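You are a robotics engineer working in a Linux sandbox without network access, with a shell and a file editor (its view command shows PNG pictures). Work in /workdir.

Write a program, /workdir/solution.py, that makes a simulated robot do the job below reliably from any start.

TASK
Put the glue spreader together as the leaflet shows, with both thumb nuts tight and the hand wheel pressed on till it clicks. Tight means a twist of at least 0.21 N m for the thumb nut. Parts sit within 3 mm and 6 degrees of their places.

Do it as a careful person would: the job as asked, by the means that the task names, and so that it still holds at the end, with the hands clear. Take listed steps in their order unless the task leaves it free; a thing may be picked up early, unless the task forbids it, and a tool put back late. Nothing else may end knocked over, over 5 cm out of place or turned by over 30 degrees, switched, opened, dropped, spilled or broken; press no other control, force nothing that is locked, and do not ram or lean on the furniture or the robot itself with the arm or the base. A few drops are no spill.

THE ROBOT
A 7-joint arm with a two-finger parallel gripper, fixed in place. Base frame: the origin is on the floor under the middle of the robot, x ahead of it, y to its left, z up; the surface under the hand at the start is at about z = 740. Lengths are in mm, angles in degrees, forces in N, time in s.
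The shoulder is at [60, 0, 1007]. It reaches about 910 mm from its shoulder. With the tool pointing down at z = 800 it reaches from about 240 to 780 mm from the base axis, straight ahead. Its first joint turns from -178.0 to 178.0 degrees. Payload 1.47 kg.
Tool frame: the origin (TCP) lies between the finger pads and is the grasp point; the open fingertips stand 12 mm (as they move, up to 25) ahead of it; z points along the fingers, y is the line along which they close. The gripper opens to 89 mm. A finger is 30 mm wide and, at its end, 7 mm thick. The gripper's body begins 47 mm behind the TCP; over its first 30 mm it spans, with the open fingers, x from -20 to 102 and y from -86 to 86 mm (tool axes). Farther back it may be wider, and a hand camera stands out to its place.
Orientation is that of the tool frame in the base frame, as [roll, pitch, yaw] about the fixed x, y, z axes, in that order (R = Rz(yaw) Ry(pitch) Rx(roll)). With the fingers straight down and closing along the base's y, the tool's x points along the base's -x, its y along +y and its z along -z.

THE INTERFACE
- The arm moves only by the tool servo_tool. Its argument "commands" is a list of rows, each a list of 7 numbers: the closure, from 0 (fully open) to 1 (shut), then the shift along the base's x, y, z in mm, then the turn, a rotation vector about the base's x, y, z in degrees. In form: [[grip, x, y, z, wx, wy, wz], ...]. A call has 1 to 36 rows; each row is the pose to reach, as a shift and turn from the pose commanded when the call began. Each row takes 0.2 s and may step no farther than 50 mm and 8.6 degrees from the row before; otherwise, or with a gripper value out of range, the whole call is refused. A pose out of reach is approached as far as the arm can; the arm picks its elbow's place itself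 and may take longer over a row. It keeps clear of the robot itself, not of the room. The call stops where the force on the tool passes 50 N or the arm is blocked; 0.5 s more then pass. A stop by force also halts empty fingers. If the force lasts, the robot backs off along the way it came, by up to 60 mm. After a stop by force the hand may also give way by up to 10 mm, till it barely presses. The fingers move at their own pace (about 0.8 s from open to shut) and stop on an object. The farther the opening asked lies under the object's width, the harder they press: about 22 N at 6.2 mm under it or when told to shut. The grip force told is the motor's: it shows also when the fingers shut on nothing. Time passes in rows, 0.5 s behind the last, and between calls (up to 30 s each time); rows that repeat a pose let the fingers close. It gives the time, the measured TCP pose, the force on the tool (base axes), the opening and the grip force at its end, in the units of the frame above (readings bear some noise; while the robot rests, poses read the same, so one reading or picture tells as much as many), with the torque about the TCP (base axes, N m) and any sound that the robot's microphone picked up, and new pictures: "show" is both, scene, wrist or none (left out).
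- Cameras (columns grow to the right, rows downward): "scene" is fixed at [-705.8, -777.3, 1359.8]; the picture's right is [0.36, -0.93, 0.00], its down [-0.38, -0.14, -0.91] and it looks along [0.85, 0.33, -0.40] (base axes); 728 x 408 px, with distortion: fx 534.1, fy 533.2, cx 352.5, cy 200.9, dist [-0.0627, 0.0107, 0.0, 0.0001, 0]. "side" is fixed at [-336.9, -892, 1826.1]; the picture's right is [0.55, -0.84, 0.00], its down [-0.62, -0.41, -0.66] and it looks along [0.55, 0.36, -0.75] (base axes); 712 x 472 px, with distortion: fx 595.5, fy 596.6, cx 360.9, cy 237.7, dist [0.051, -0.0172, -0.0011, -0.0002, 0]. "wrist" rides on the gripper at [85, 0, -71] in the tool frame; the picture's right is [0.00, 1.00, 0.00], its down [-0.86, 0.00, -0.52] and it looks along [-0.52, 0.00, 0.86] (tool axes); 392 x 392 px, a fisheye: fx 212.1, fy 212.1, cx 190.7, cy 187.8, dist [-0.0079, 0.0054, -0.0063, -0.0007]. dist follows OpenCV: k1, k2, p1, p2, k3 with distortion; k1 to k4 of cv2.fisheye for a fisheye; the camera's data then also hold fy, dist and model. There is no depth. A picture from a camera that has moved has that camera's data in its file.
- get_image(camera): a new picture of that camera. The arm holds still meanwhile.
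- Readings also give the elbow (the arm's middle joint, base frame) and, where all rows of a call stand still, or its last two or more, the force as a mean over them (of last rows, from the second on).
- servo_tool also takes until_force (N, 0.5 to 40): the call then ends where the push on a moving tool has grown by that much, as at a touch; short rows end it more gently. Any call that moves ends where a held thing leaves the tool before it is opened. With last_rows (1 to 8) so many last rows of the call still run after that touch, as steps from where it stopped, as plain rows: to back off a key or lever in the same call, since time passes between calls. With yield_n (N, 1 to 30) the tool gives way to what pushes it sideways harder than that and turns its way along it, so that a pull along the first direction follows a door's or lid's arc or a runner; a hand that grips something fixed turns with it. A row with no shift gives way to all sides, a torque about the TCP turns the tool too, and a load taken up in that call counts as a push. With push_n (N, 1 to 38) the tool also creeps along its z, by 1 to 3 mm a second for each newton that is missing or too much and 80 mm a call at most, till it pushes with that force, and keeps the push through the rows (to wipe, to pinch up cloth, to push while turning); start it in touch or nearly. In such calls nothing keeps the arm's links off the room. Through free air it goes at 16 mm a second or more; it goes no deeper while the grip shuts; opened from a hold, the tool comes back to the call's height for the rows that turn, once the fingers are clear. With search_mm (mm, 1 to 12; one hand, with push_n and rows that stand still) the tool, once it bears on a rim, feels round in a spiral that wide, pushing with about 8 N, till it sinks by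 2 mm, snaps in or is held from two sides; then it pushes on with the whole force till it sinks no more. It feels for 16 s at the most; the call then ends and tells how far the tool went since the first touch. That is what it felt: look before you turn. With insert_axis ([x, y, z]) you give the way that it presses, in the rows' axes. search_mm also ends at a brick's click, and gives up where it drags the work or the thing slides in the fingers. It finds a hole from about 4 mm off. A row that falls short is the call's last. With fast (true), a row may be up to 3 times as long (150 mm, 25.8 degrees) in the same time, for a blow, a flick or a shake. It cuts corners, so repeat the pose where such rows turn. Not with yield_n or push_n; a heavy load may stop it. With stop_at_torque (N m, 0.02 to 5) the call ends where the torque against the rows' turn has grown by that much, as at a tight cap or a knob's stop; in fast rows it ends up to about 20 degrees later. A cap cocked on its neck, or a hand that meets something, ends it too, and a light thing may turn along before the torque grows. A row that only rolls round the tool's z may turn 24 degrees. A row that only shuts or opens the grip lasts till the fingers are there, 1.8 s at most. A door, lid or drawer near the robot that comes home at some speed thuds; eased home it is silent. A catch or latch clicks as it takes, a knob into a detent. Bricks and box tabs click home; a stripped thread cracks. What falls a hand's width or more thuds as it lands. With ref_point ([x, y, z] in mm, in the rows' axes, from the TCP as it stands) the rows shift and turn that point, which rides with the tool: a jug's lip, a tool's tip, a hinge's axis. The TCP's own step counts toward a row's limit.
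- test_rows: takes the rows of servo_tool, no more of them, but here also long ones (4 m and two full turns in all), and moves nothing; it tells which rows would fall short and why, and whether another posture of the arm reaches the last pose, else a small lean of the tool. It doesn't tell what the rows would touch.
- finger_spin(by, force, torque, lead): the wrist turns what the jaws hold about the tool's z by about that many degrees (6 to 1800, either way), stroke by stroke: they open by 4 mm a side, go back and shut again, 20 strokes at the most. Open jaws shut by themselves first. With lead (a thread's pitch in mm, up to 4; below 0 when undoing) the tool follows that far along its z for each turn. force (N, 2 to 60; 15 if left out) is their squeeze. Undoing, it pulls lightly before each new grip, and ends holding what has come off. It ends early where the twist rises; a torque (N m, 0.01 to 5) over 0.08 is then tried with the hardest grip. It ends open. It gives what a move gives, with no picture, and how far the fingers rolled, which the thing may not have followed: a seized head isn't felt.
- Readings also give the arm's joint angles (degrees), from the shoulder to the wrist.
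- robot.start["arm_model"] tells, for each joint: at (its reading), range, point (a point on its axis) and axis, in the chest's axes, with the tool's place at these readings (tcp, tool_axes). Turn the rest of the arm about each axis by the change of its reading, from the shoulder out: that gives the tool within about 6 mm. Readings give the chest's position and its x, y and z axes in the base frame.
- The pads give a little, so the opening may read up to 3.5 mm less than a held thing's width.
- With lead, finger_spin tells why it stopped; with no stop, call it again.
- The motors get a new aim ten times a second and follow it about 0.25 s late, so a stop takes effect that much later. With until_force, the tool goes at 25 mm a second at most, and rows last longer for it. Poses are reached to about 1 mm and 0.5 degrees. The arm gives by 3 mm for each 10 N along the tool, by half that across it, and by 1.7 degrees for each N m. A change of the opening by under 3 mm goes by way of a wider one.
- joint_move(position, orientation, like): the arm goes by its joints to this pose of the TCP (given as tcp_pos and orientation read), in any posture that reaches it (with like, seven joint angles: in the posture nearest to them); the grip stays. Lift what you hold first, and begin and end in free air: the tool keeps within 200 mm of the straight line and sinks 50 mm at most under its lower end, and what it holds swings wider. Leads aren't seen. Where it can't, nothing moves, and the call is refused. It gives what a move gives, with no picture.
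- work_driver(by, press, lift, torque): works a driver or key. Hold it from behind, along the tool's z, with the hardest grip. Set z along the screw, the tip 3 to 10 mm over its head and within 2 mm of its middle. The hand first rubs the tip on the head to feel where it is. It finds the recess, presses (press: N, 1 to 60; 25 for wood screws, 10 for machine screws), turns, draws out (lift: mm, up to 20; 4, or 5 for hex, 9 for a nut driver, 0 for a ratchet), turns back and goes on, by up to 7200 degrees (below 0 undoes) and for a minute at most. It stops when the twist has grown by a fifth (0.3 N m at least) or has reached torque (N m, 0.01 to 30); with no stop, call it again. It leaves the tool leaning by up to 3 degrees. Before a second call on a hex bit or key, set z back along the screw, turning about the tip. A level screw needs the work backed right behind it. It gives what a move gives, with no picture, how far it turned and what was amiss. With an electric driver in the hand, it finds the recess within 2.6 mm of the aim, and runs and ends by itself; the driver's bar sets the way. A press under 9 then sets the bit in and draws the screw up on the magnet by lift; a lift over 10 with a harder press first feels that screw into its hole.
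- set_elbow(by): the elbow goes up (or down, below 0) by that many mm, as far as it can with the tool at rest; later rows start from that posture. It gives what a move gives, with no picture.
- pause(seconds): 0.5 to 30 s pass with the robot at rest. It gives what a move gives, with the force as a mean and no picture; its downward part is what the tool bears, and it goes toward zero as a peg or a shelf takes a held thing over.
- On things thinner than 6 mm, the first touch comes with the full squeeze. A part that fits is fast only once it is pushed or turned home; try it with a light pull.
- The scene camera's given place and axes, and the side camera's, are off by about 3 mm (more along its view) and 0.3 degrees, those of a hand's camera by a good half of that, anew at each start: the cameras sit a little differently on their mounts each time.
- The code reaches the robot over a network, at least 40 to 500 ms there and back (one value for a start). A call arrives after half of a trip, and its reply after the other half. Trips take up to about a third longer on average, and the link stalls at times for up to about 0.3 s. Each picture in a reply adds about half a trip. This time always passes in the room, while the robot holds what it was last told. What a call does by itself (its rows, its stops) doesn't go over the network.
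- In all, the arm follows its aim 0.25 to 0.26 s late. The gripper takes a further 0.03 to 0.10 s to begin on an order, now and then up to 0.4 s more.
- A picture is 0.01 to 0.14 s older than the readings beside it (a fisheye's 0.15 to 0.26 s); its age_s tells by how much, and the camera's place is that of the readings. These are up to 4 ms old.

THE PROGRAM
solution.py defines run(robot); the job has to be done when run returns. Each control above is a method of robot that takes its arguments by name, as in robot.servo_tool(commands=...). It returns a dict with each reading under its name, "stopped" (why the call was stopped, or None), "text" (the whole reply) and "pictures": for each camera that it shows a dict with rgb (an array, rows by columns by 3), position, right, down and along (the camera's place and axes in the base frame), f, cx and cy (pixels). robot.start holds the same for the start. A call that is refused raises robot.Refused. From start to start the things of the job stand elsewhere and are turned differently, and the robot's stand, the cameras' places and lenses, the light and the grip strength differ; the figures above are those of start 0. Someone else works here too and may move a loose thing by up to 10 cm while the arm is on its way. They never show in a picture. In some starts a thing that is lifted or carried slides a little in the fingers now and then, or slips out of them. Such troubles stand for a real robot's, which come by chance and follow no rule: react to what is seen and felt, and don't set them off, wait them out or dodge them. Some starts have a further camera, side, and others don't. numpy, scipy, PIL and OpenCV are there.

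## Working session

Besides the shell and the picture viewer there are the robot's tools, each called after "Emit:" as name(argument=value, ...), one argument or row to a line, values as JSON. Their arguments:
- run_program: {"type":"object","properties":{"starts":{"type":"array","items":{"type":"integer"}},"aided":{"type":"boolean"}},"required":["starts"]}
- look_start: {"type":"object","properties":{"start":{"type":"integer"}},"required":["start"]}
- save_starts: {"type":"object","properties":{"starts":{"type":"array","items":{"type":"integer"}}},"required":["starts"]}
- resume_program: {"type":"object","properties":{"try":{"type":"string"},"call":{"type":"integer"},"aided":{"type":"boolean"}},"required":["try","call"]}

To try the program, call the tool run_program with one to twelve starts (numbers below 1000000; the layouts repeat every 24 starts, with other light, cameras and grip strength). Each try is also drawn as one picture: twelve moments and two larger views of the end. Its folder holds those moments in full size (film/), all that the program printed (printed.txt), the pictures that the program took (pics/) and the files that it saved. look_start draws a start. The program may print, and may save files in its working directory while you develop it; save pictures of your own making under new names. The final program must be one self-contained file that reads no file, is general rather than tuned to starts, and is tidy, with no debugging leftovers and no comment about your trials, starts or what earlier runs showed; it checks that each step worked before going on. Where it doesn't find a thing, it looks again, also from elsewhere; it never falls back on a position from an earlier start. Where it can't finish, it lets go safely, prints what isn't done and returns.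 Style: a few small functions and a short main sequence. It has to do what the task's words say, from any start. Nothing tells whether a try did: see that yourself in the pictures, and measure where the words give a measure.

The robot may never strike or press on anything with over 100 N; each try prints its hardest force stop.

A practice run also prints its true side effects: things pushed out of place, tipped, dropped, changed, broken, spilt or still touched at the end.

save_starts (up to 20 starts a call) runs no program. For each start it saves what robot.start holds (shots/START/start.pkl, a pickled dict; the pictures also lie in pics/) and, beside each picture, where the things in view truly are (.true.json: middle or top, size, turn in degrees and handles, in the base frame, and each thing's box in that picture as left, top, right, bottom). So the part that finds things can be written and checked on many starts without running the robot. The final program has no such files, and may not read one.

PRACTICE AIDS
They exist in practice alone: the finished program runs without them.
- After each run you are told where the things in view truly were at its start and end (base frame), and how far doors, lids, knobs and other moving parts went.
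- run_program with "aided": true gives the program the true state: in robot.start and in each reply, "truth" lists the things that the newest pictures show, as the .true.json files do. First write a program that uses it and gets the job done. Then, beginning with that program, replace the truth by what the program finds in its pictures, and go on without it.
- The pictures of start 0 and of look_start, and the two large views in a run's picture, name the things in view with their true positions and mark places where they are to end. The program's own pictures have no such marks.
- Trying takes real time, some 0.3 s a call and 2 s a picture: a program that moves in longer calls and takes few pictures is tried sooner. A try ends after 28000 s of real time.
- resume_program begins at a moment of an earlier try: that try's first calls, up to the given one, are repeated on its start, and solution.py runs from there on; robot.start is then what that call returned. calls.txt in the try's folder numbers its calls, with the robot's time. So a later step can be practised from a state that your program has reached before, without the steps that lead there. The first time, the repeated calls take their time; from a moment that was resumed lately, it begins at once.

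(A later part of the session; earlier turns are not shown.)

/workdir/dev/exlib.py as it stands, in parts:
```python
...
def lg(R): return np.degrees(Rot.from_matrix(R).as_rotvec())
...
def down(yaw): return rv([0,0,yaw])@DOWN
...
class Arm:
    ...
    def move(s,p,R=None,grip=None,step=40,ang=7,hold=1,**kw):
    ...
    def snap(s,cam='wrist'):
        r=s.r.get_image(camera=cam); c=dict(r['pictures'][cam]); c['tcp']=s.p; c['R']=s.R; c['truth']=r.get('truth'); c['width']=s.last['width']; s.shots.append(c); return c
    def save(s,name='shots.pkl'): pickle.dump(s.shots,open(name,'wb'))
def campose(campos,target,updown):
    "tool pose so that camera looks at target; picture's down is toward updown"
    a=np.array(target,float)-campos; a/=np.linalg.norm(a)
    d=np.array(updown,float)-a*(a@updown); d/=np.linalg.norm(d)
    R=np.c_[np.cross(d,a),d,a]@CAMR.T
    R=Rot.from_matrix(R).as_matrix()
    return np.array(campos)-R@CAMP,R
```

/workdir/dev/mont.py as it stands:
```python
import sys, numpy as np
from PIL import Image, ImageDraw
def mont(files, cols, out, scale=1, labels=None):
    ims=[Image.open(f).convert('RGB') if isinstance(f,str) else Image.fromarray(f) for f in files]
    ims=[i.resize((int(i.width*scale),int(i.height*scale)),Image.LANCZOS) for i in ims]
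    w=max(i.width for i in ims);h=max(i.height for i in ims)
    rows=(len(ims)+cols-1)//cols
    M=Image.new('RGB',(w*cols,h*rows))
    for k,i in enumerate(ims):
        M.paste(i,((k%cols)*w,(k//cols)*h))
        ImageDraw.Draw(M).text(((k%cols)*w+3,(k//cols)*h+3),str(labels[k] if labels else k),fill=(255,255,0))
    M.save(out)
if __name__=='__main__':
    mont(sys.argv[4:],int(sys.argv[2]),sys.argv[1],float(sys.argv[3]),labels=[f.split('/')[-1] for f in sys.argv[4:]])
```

View /workdir/dev/a.png

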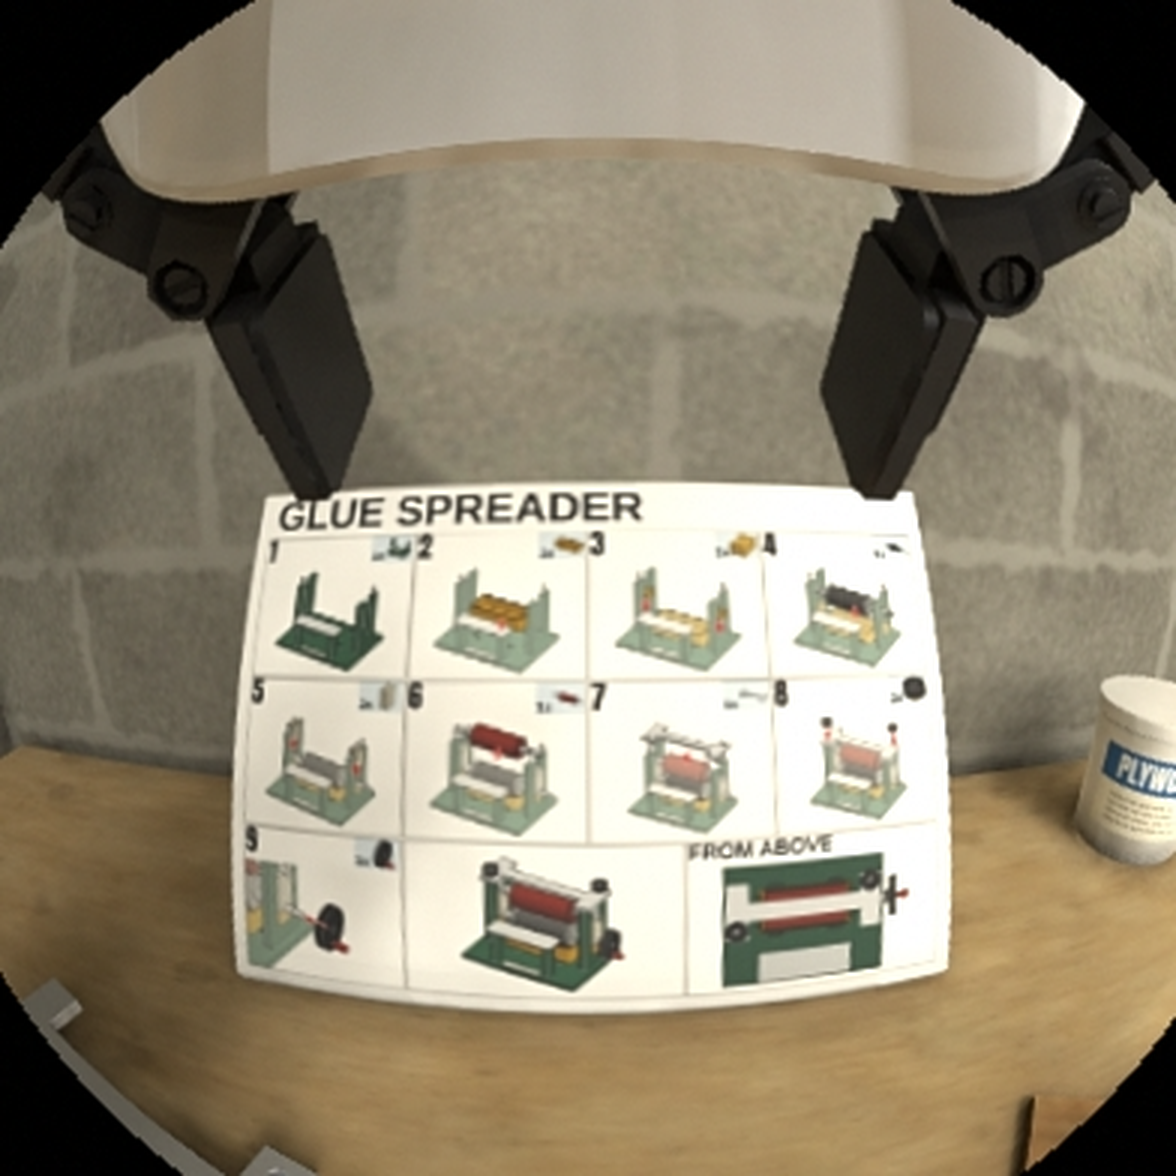

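View /workdir/dev/m.png

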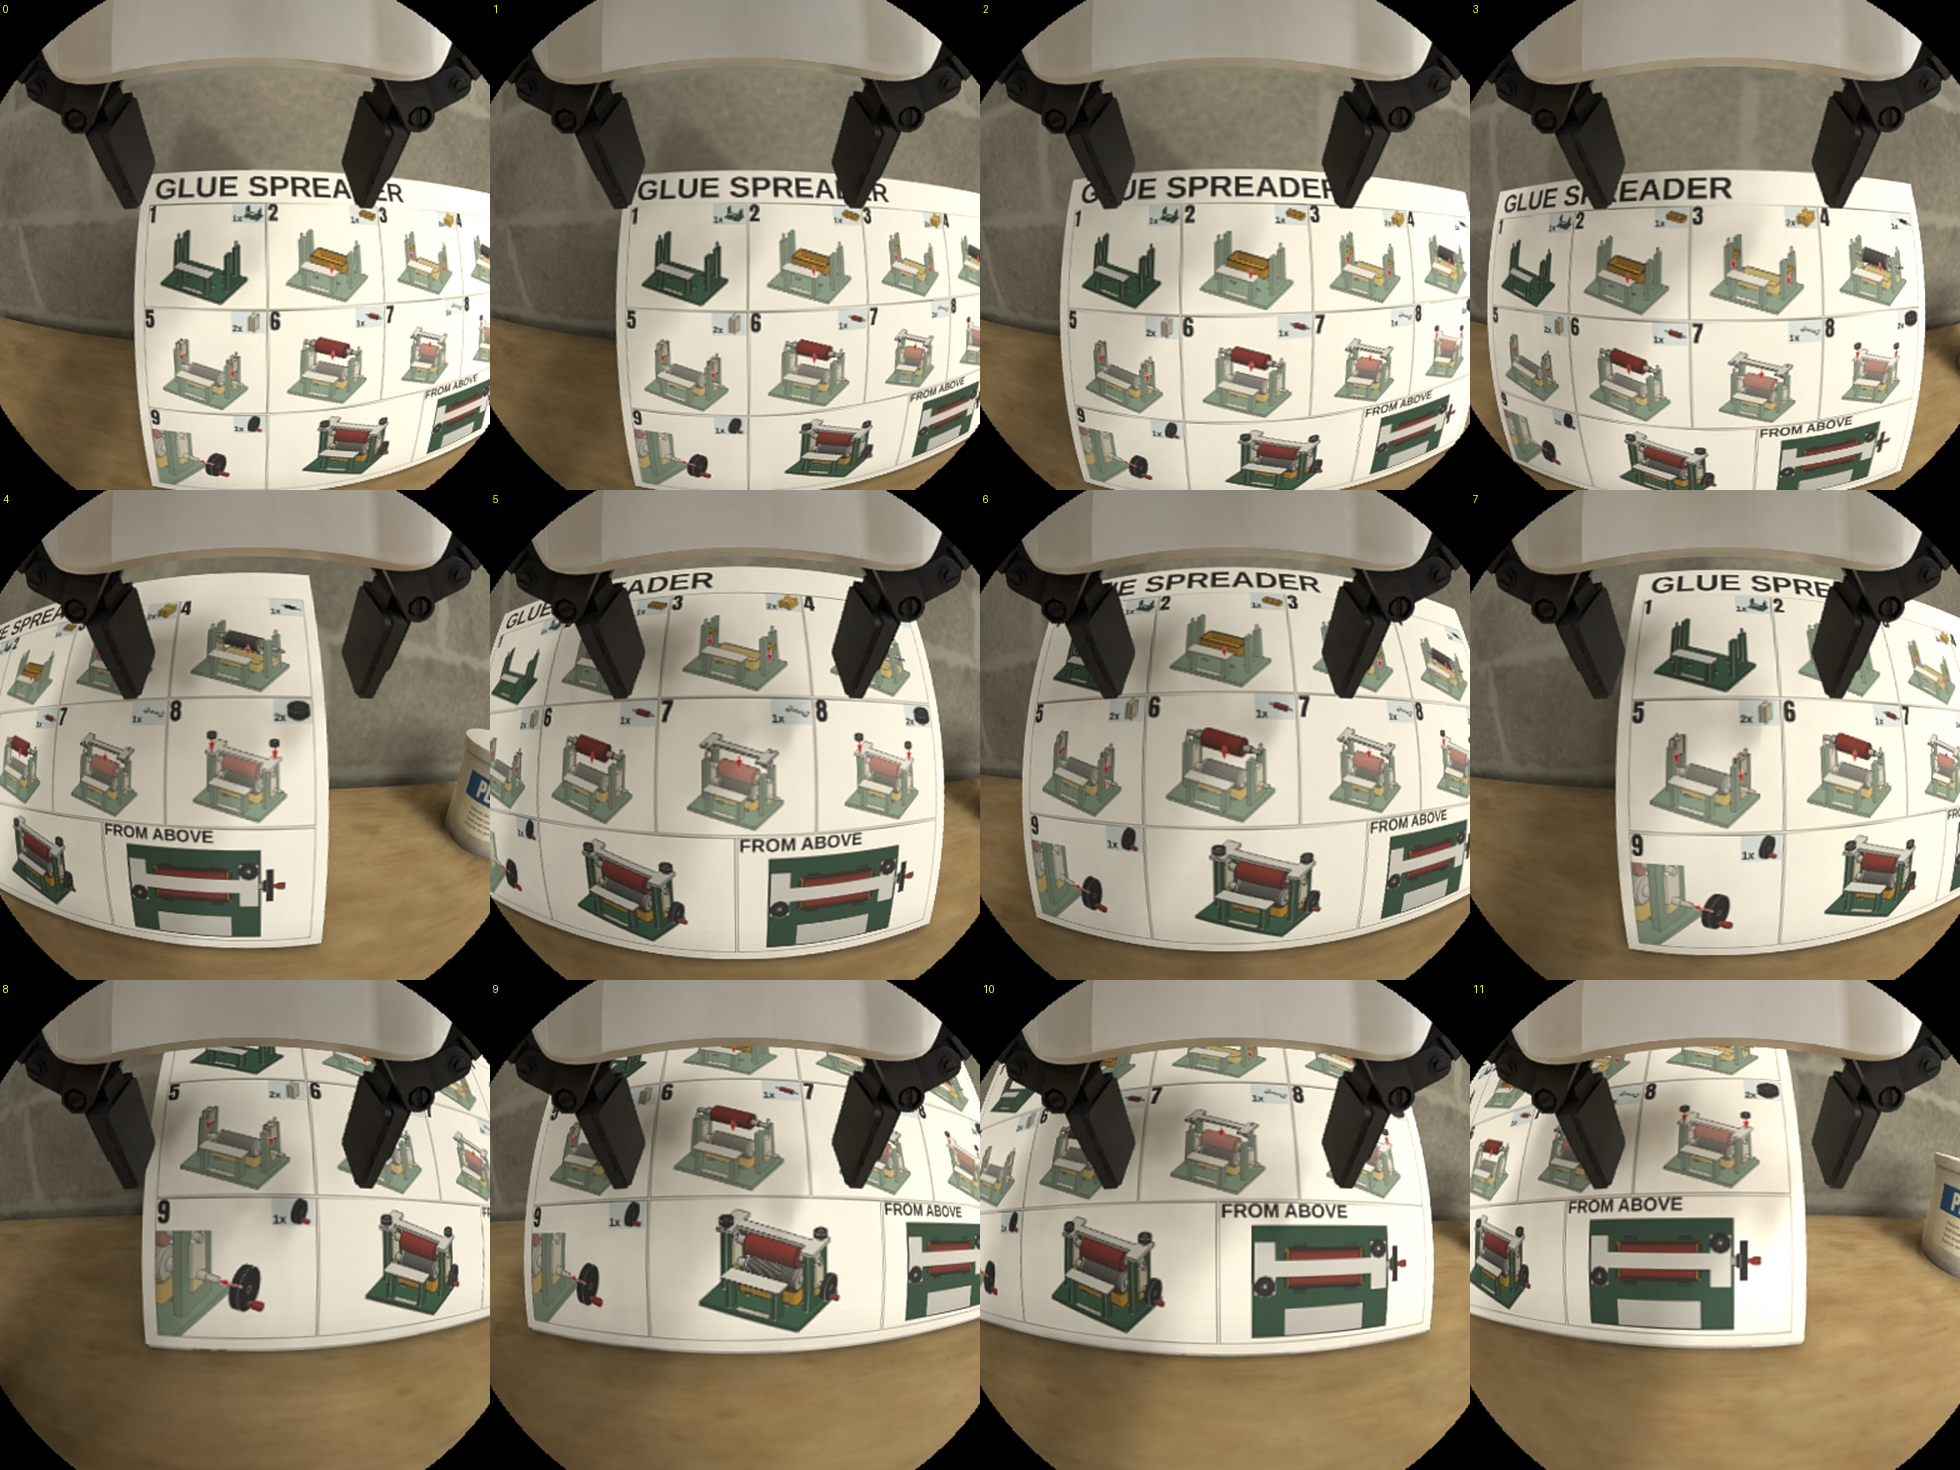

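```bash
cd /workdir; python3 - <<'E'
import pickle,sys,glob
sys.path.insert(0,'dev')
from mont import mont
S=pickle.load(open('runs/003_start17/shots.pkl','rb'))
def crop(k,x,y,w=120):
    im=S[k+1]['rgb'][::-1,::-1]; x=int((x-490*(k%4))/1.25);y=int((y-490*(k//4))/1.25)
    return im[y-w//2:y+w//2,x-w//2:x+w//2].copy()
mont([crop(6,1220,650),crop(5,740,650),crop(4,245,650),crop(7,1712,770),crop(6,1222,770),crop(5,735,770),crop(4,240,770),crop(8,222,1270),crop(9,770,1270,130),crop(11,1680,1275,150)],4,'dev/m.png',3.3)
E
cat > dev/ex2.py <<'E'
def orbit(a,t,dist,views,zmin=0):
    t=np.array(t,float)
    for az,el in views:
        u=np.array([np.cos(np.radians(az)),np.sin(np.radians(az)),0])
        cp=t+dist*(-u*np.cos(np.radians(el))+np.array([0,0,np.sin(np.radians(el))]))
        p,R=campose(cp,t,u*np.sin(np.radians(el))+np.array([0,0,np.cos(np.radians(el))]))
        a.move(p,R); print(az,el,p.round(),(a.p-p).round(), lg(a.R@R.T).round(), a.last['joint angles']); a.snap()
def run(robot):
    a=Arm(robot)
    a.move(a.p+[0,0,40])
    F=np.array([547,120,800.])
    orbit(a,F,260,[(0,90),(0,60),(45,60),(87,60),(87,90),(135,65),(0,70),(-45,60),(-93,60),(-93,90),(-130,65),(-40,80),(-3,45)])
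    a.move(a.p+[0,0,60])
    Rk=np.array([587,-204,780.])
    orbit(a,Rk,240,[(0,90),(-31,60),(15,55),(59,55),(59,90),(100,60),(0,80),(-75,55),(-121,60)])
    a.move(a.p+[0,0,60]); a.move([600,-200,1000],down(0))
    orbit(a,[656,-245,787],150,[(-13,90),(-13,60),(30,55),(77,55),(-13,80),(-60,55),(-103,55)])
    a.move(a.p+[0,0,160]); a.move([600,-200,1020],down(0));a.move([600,300,1020],down(0))
    orbit(a,[722,272,755],200,[(0,90),(-16,55),(30,55),(74,55),(-16,75),(-60,60)])
    a.move(a.p+[0,0,100],down(0))
    orbit(a,[666,536,755],180,[(40,90),(-6,55),(40,55),(84,55)])
    a.move(a.p+[0,0,100],down(0))
    orbit(a,[555,454,749],130,[(58,90),(58,50),(13,50),(-32,50),(100,55)])
    a.move(a.p+[0,0,100],down(0))
    orbit(a,[505,542,770],140,[(25,90),(25,50),(70,50),(115,50)])
    a.move(a.p+[0,0,100],down(0))
    orbit(a,[423,407,748],130,[(40,90),(40,50),(90,50)])
    a.move(a.p+[0,0,100],down(0))
    a.save()
E
cat dev/exlib.py dev/ex2.py > solution.py
```

```text
(no output)
```

View /workdir/dev/m.png

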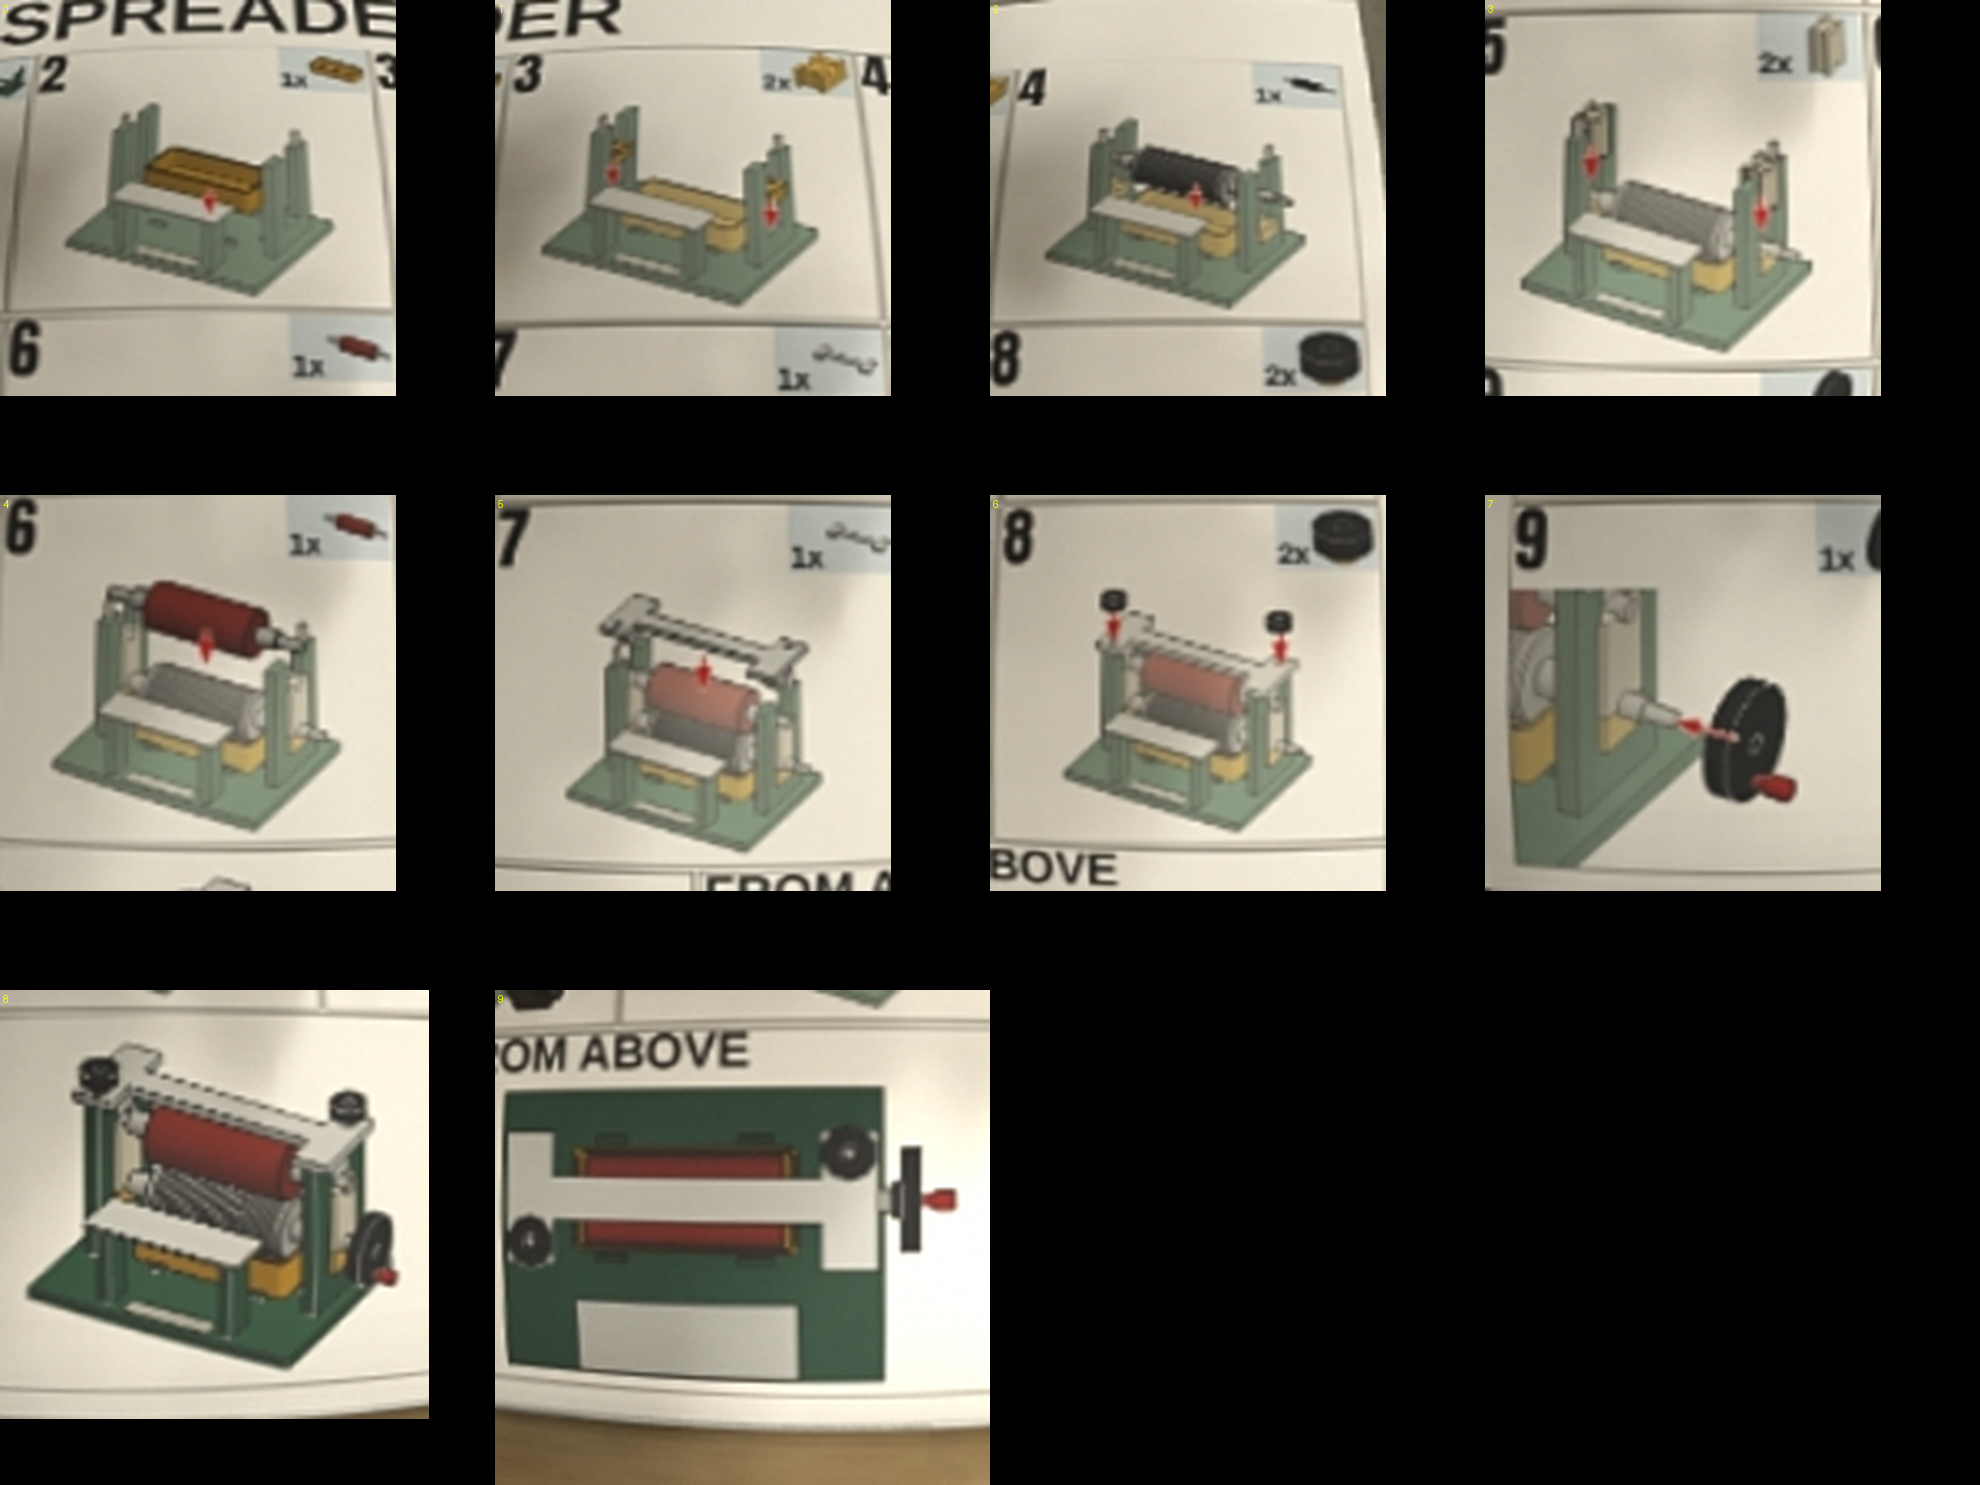

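Emit:
run_program(
  starts=[17],
  aided=true,
)

```text
start 17: the program ran to its end; ended at 110 s after 114 calls; force stops 0; side effects: none; picture: runs/004_start17/film.png
truly, at the start (base frame, mm): spreader frame middle [547.0, 120.0, 819.0], turned 87.0 degrees; glue pan middle [666.0, 536.0, 756.0], turned -6.0 degrees; brass bearing middle [361.0, 256.0, 749.0], turned -90.0 degrees; tall bearing middle [505.0, 542.0, 765.0], turned -155.0 degrees; brass bearing middle [555.0, 454.0, 749.0], turned -122.0 degrees; tall bearing middle [368.0, 75.0, 765.0], turned 20.0 degrees; grooved roller middle [509.0, -172.0, 779.0], turned 149.0 degrees; rubber roller middle [583.0, -202.0, 779.0], turned 149.0 degrees; top bridge middle [722.0, 272.0, 755.0], turned -106.0 degrees; thumb nut middle [423.0, 407.0, 748.0], turned -24.0 degrees; thumb nut middle [574.0, 285.0, 748.0], turned 66.0 degrees; hand wheel middle [656.0, -245.0, 787.0], turned 77.0 degrees; draining rack middle [587.0, -204.0, 771.0], turned -121.0 degrees
truly, at the end (base frame, mm): spreader frame middle [547.0, 120.0, 819.0], turned 87.0 degrees; glue pan middle [666.0, 536.0, 756.0], turned -6.0 degrees; brass bearing middle [361.0, 256.0, 749.0], turned -90.0 degrees; tall bearing middle [505.0, 542.0, 765.0], turned -155.0 degrees; brass bearing middle [555.0, 454.0, 749.0], turned -122.0 degrees; tall bearing middle [368.0, 75.0, 765.0], turned 20.0 degrees; grooved roller middle [509.0, -172.0, 779.0], turned 149.0 degrees; rubber roller middle [583.0, -202.0, 779.0], turned 149.0 degrees; top bridge middle [722.0, 272.0, 755.0], turned -106.0 degrees; thumb nut middle [423.0, 407.0, 748.0], turned -24.0 degrees; thumb nut middle [574.0, 285.0, 748.0],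 turned 66.0 degrees; hand wheel middle [656.0, -245.0, 787.0], turned 77.0 degrees
0.] [-0.  0. -0.] [114.3, -85.1, -83.1, 77.4, -90.5, 96.7, -108.2]
-103 55 [ 655. -248.  845.] [ 1. -1.  1.] [-0.  0.  0.] [116.9, -84.2, -83.6, 73.6, -89.8, 99.4, -66.4]
0 90 [758. 272. 850.] [-140.   26.  153.] [  0. -28.  -0.] [175.4, -63.1, -91.9, 53.1, -64.2, 106.4, -128.3]
-16 55 [698. 279. 854.] [-2.  1. -2.] [ 0. -0. -0.] [173.2, -74.6, -101.2, 57.2, -74.5, 87.6, -114.9]
30 55 [700. 259. 854.] [ 0. -1.  1.] [ 0.  0. -0.] [167.7, -75.9, -97.5, 61.0, -75.1, 86.8, -162.2]
74 55 [715. 248. 854.] [-11.   7.   0.] [  0.   0. -31.] [167.8, -84.4, -83.2, 59.3, -88.8, 94.8, -175.4]
-16 75 [732. 269. 856.] [-23. -12.  -2.] [  4. -16.  46.] [175.4, -80.5, -90.7, 46.6, -81.1, 95.7, -168.5]
-60 60 [714. 286. 855.] [ -5. -26.  -1.] [ 1. -2. 74.] [175.3, -80.2, -91.2, 47.0, -80.6, 95.0, -151.8]
40 90 [694. 559. 830.] [  15. -300.   34.] [ 15. -28. -27.] [175.4, -79.5, -91.0, 46.6, -80.3, 95.7, -150.6]
-6 55 [652. 537. 837.] [  54. -273.   26.] [ 1.  4. 19.] [175.8, -79.4, -91.1, 46.7, -80.2, 95.7, -149.5]
40 55 [655. 527. 837.] [  49. -258.   25.] [  0.   4. -27.] [175.0, -79.6, -90.9, 48.7, -80.4, 94.7, -148.9]
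84 55 [665. 522. 837.] [  38. -250.   25.] [ -1.   4. -70.] [175.4, -79.6, -90.9, 48.7, -80.4, 94.7, -149.7]
58 90 [574. 484. 774.] [ 127. -212.   98.] [ 20. -26. -44.] [175.1, -78.5, -91.2, 49.1, -79.4, 95.2, -148.2]
58 50 [561. 464. 791.] [ 42. -56.  22.] [ -1.   2. -14.] [175.4, -82.7, -92.8, 72.2, -83.9, 83.4, -156.6]
13 50 [566. 457. 791.] [ 36. -47.  21.] [-0.  2. 30.] [175.4, -82.7, -92.9, 72.5, -84.1, 83.0, -154.6]
-32 50 [565. 448. 791.] [ 34. -37.  18.] [ 1.  2. 67.] [175.4, -83.7, -91.9, 73.7, -86.8, 83.9, -145.4]
100 55 [552. 469. 790.] [ 45. -58.  19.] [  3.  -1. -64.] [175.3, -83.7, -91.8, 73.9, -86.7, 83.9, -146.9]
25 90 [538. 557. 805.] [  60. -146.    6.] [ 20. -33.  10.] [175.3, -83.5, -91.7, 73.9, -86.6, 84.1, -146.0]
25 50 [509. 544. 820.] [  88. -133.   -9.] [-0.  2. 10.] [175.3, -85.1, -89.7, 73.9, -88.6, 85.5, -146.0]
70 50 [507. 547. 820.] [  90. -134.   -8.] [ -1.   2. -35.] [175.5, -85.0, -89.8, 73.7, -88.6, 85.5, -145.9]
115 50 [503. 546. 820.] [  93. -132.   -8.] [ -2.   1. -78.] [175.6, -83.5, -91.8, 73.9, -86.5, 83.9, -147.2]
40 90 [451. 430. 773.] [144. -18.  42.] [ 24. -29.  -4.] [175.2, -83.3, -91.5, 74.1, -85.9, 84.2, -146.4]
40 50 [432. 414. 790.] [-4. -1. -3.] [ 0. -0. -0.] [163.2, -83.4, -91.5, 111.4, -91.8, 81.1, -124.5]
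90 50 [423. 418. 790.] [4. 1. 3.] [-0. -0. -3.] [162.7, -88.8, -88.1, 108.5, -89.2, 82.8, -175.4]
```

```bash
cd /workdir; head -36 runs/004_start17/printed.txt; python3 - <<'E'
import pickle,sys,glob
sys.path.insert(0,'dev')
from mont import mont
S=pickle.load(open('runs/004_start17/shots.pkl','rb'))
mont([s['rgb'][::-1,::-1].copy() for s in S[:12]],4,'dev/m.png',1.25)
mont([s['rgb'][::-1,::-1].copy() for s in S[13:29]],4,'dev/m2.png',1.25,labels=range(13,29))
E
```

```text
0 90 [583. 120. 955.] [ 1. -3. -2.] [-0.  0.  0.] [18.8, 47.2, -18.0, 51.2, 15.9, 114.4, -175.1]
0 60 [500. 120. 952.] [-3.  1. -1.] [-0. -0. -0.] [35.3, -1.3, -19.9, 120.8, -0.2, 61.4, -164.3]
45 60 [514.  87. 952.] [1. 2. 2.] [ 0.  0. -0.] [115.8, -60.3, -76.2, 113.3, -57.1, 90.9, -172.3]
87 60 [545.  74. 952.] [-20.  12.   1.] [  0.   0. -29.] [137.8, -103.4, -49.6, 109.3, -90.2, 133.2, -175.4]
87 90 [549. 156. 955.] [-25. -71.  -2.] [ 29.  -9. -29.] [137.9, -103.2, -49.7, 109.3, -90.2, 133.3, -175.4]
135 65 [570.  97. 956.] [-46. -12.  -2.] [  5.   1. -77.] [137.9, -103.2, -49.7, 109.3, -90.2, 133.3, -175.4]
0 70 [528. 120. 958.] [ 1. -0. -1.] [-0. -0. -0.] [144.2, -95.3, -54.6, 94.8, -80.9, 131.6, -116.1]
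-45 60 [514. 153. 952.] [-2.  0.  1.] [ 0. -0. -0.] [140.6, -97.3, -55.7, 108.8, -84.5, 124.0, -65.6]
-93 60 [549. 166. 952.] [1. 1. 0.] [-0.  0.  0.] [144.3, -94.0, -58.2, 101.0, -87.2, 120.9, -22.0]
-93 90 [545.  84. 955.] [ 1.  1. -2.] [-0. -0. -0.] [116.1, -106.1, -60.5, 113.4, -73.8, 98.4, -35.5]
-130 65 [568. 145. 956.] [-1. -2.  0.] [ 0. -0. -0.] [130.8, -80.1, -69.8, 104.7, -75.6, 100.2, 9.5]
-40 80 [553. 115. 959.] [1. 0. 2.] [-0. -0. -0.] [137.1, -89.2, -63.2, 87.6, -66.8, 116.6, -84.4]
-3 45 [463. 124. 935.] [-1. -1. -3.] [-0. -0.  0.] [120.7, -95.0, -60.8, 135.4, -86.5, 111.1, -104.0]
0 90 [ 623. -204.  915.] [-17.  28.   8.] [-0. -4. -0.] [144.1, -77.9, -77.7, 38.5, -89.8, 134.4, -175.1]
-31 60 [ 556. -185.  915.] [-2.  0. -3.] [-0.  0. -0.] [103.8, -93.6, -64.7, 101.0, -87.9, 116.2, -124.2]
15 55 [ 540. -216.  911.] [ 1. -0.  0.] [0. 0. 0.] [97.3, -97.0, -63.3, 105.4, -90.3, 113.9, -174.1]
59 55 [ 562. -245.  911.] [-22.  27.   1.] [ -0.   0. -43.] [97.2, -96.9, -63.3, 105.3, -90.2, 113.9, -175.3]
59 90 [ 605. -173.  915.] [-64. -42.  -4.] [ 21. -28. -41.] [97.6, -96.6, -63.5, 105.4, -90.3, 114.0, -175.4]
100 60 [ 593. -240.  915.] [-52.  24.  -3.] [  4.  -3. -83.] [97.6, -96.6, -63.5, 105.3, -90.3, 114.0, -175.4]
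0 80 [ 599. -204.  919.] [-0.  0. -1.] [ 0.  0. -0.] [131.1, -80.8, -73.6, 55.3, -87.8, 129.8, -170.6]
-75 55 [ 575. -157.  911.] [ 0. -1.  1.] [-0.  0. -0.] [107.3, -91.2, -66.8, 102.0, -90.4, 114.0, -76.6]
-121 60 [ 606. -173.  915.] [ 1. -0. -1.] [ 0. -0. -0.] [111.8, -90.9, -66.5, 90.9, -89.8, 112.4, -36.4]
-13 90 [ 691. -253.  832.] [-47.  28.  81.] [ -2. -15.   6.] [141.0, -78.6, -76.7, 35.3, -92.0, 122.8, -175.4]
-13 60 [ 664. -247.  844.] [-0.  0.  1.] [-0.  0. -0.] [120.4, -89.7, -75.7, 68.0, -94.9, 104.6, -159.1]
30 55 [ 659. -243.  845.] [ 2. -1. -1.] [ -1.   3. -25.] [116.2, -86.4, -81.5, 73.1, -88.8, 98.1, -175.4]
77 55 [ 657. -242.  845.] [ 4. -3. -1.] [ -2.   2. -72.] [116.2, -86.4, -81.5, 73.0, -88.9, 98.1, -175.4]
-13 80 [ 683. -251.  838.] [-14.   3.   3.] [ -1. -13.  10.] [130.3, -83.5, -84.7, 50.6, -86.6, 106.4, -175.5]
-60 55 [ 658. -248.  845.] [-1. -0. -0.] [-0.  0. -0.] [114.3, -85.1, -83.1, 77.4, -90.5, 96.7, -108.2]
-103 55 [ 655. -248.  845.] [ 1. -1.  1.] [-0.  0.  0.] [116.9, -84.2, -83.6, 73.6, -89.8, 99.4, -66.4]
0 90 [758. 272. 850.] [-140.   26.  153.] [  0. -28.  -0.] [175.4, -63.1, -91.9, 53.1, -64.2, 106.4, -128.3]
-16 55 [698. 279. 854.] [-2.  1. -2.] [ 0. -0. -0.] [173.2, -74.6, -101.2, 57.2, -74.5, 87.6, -114.9]
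30 55 [700. 259. 854.] [ 0. -1.  1.] [ 0.  0. -0.] [167.7, -75.9, -97.5, 61.0, -75.1, 86.8, -162.2]
74 55 [715. 248. 854.] [-11.   7.   0.] [  0.   0. -31.] [167.8, -84.4, -83.2, 59.3, -88.8, 94.8, -175.4]
-16 75 [732. 269. 856.] [-23. -12.  -2.] [  4. -16.  46.] [175.4, -80.5, -90.7, 46.6, -81.1, 95.7, -168.5]
-60 60 [714. 286. 855.] [ -5. -26.  -1.] [ 1. -2. 74.] [175.3, -80.2, -91.2, 47.0, -80.6, 95.0, -151.8]
40 90 [694. 559. 830.] [  15. -300.   34.] [ 15. -28. -27.] [175.4, -79.5, -91.0, 46.6, -80.3, 95.7, -150.6]
```

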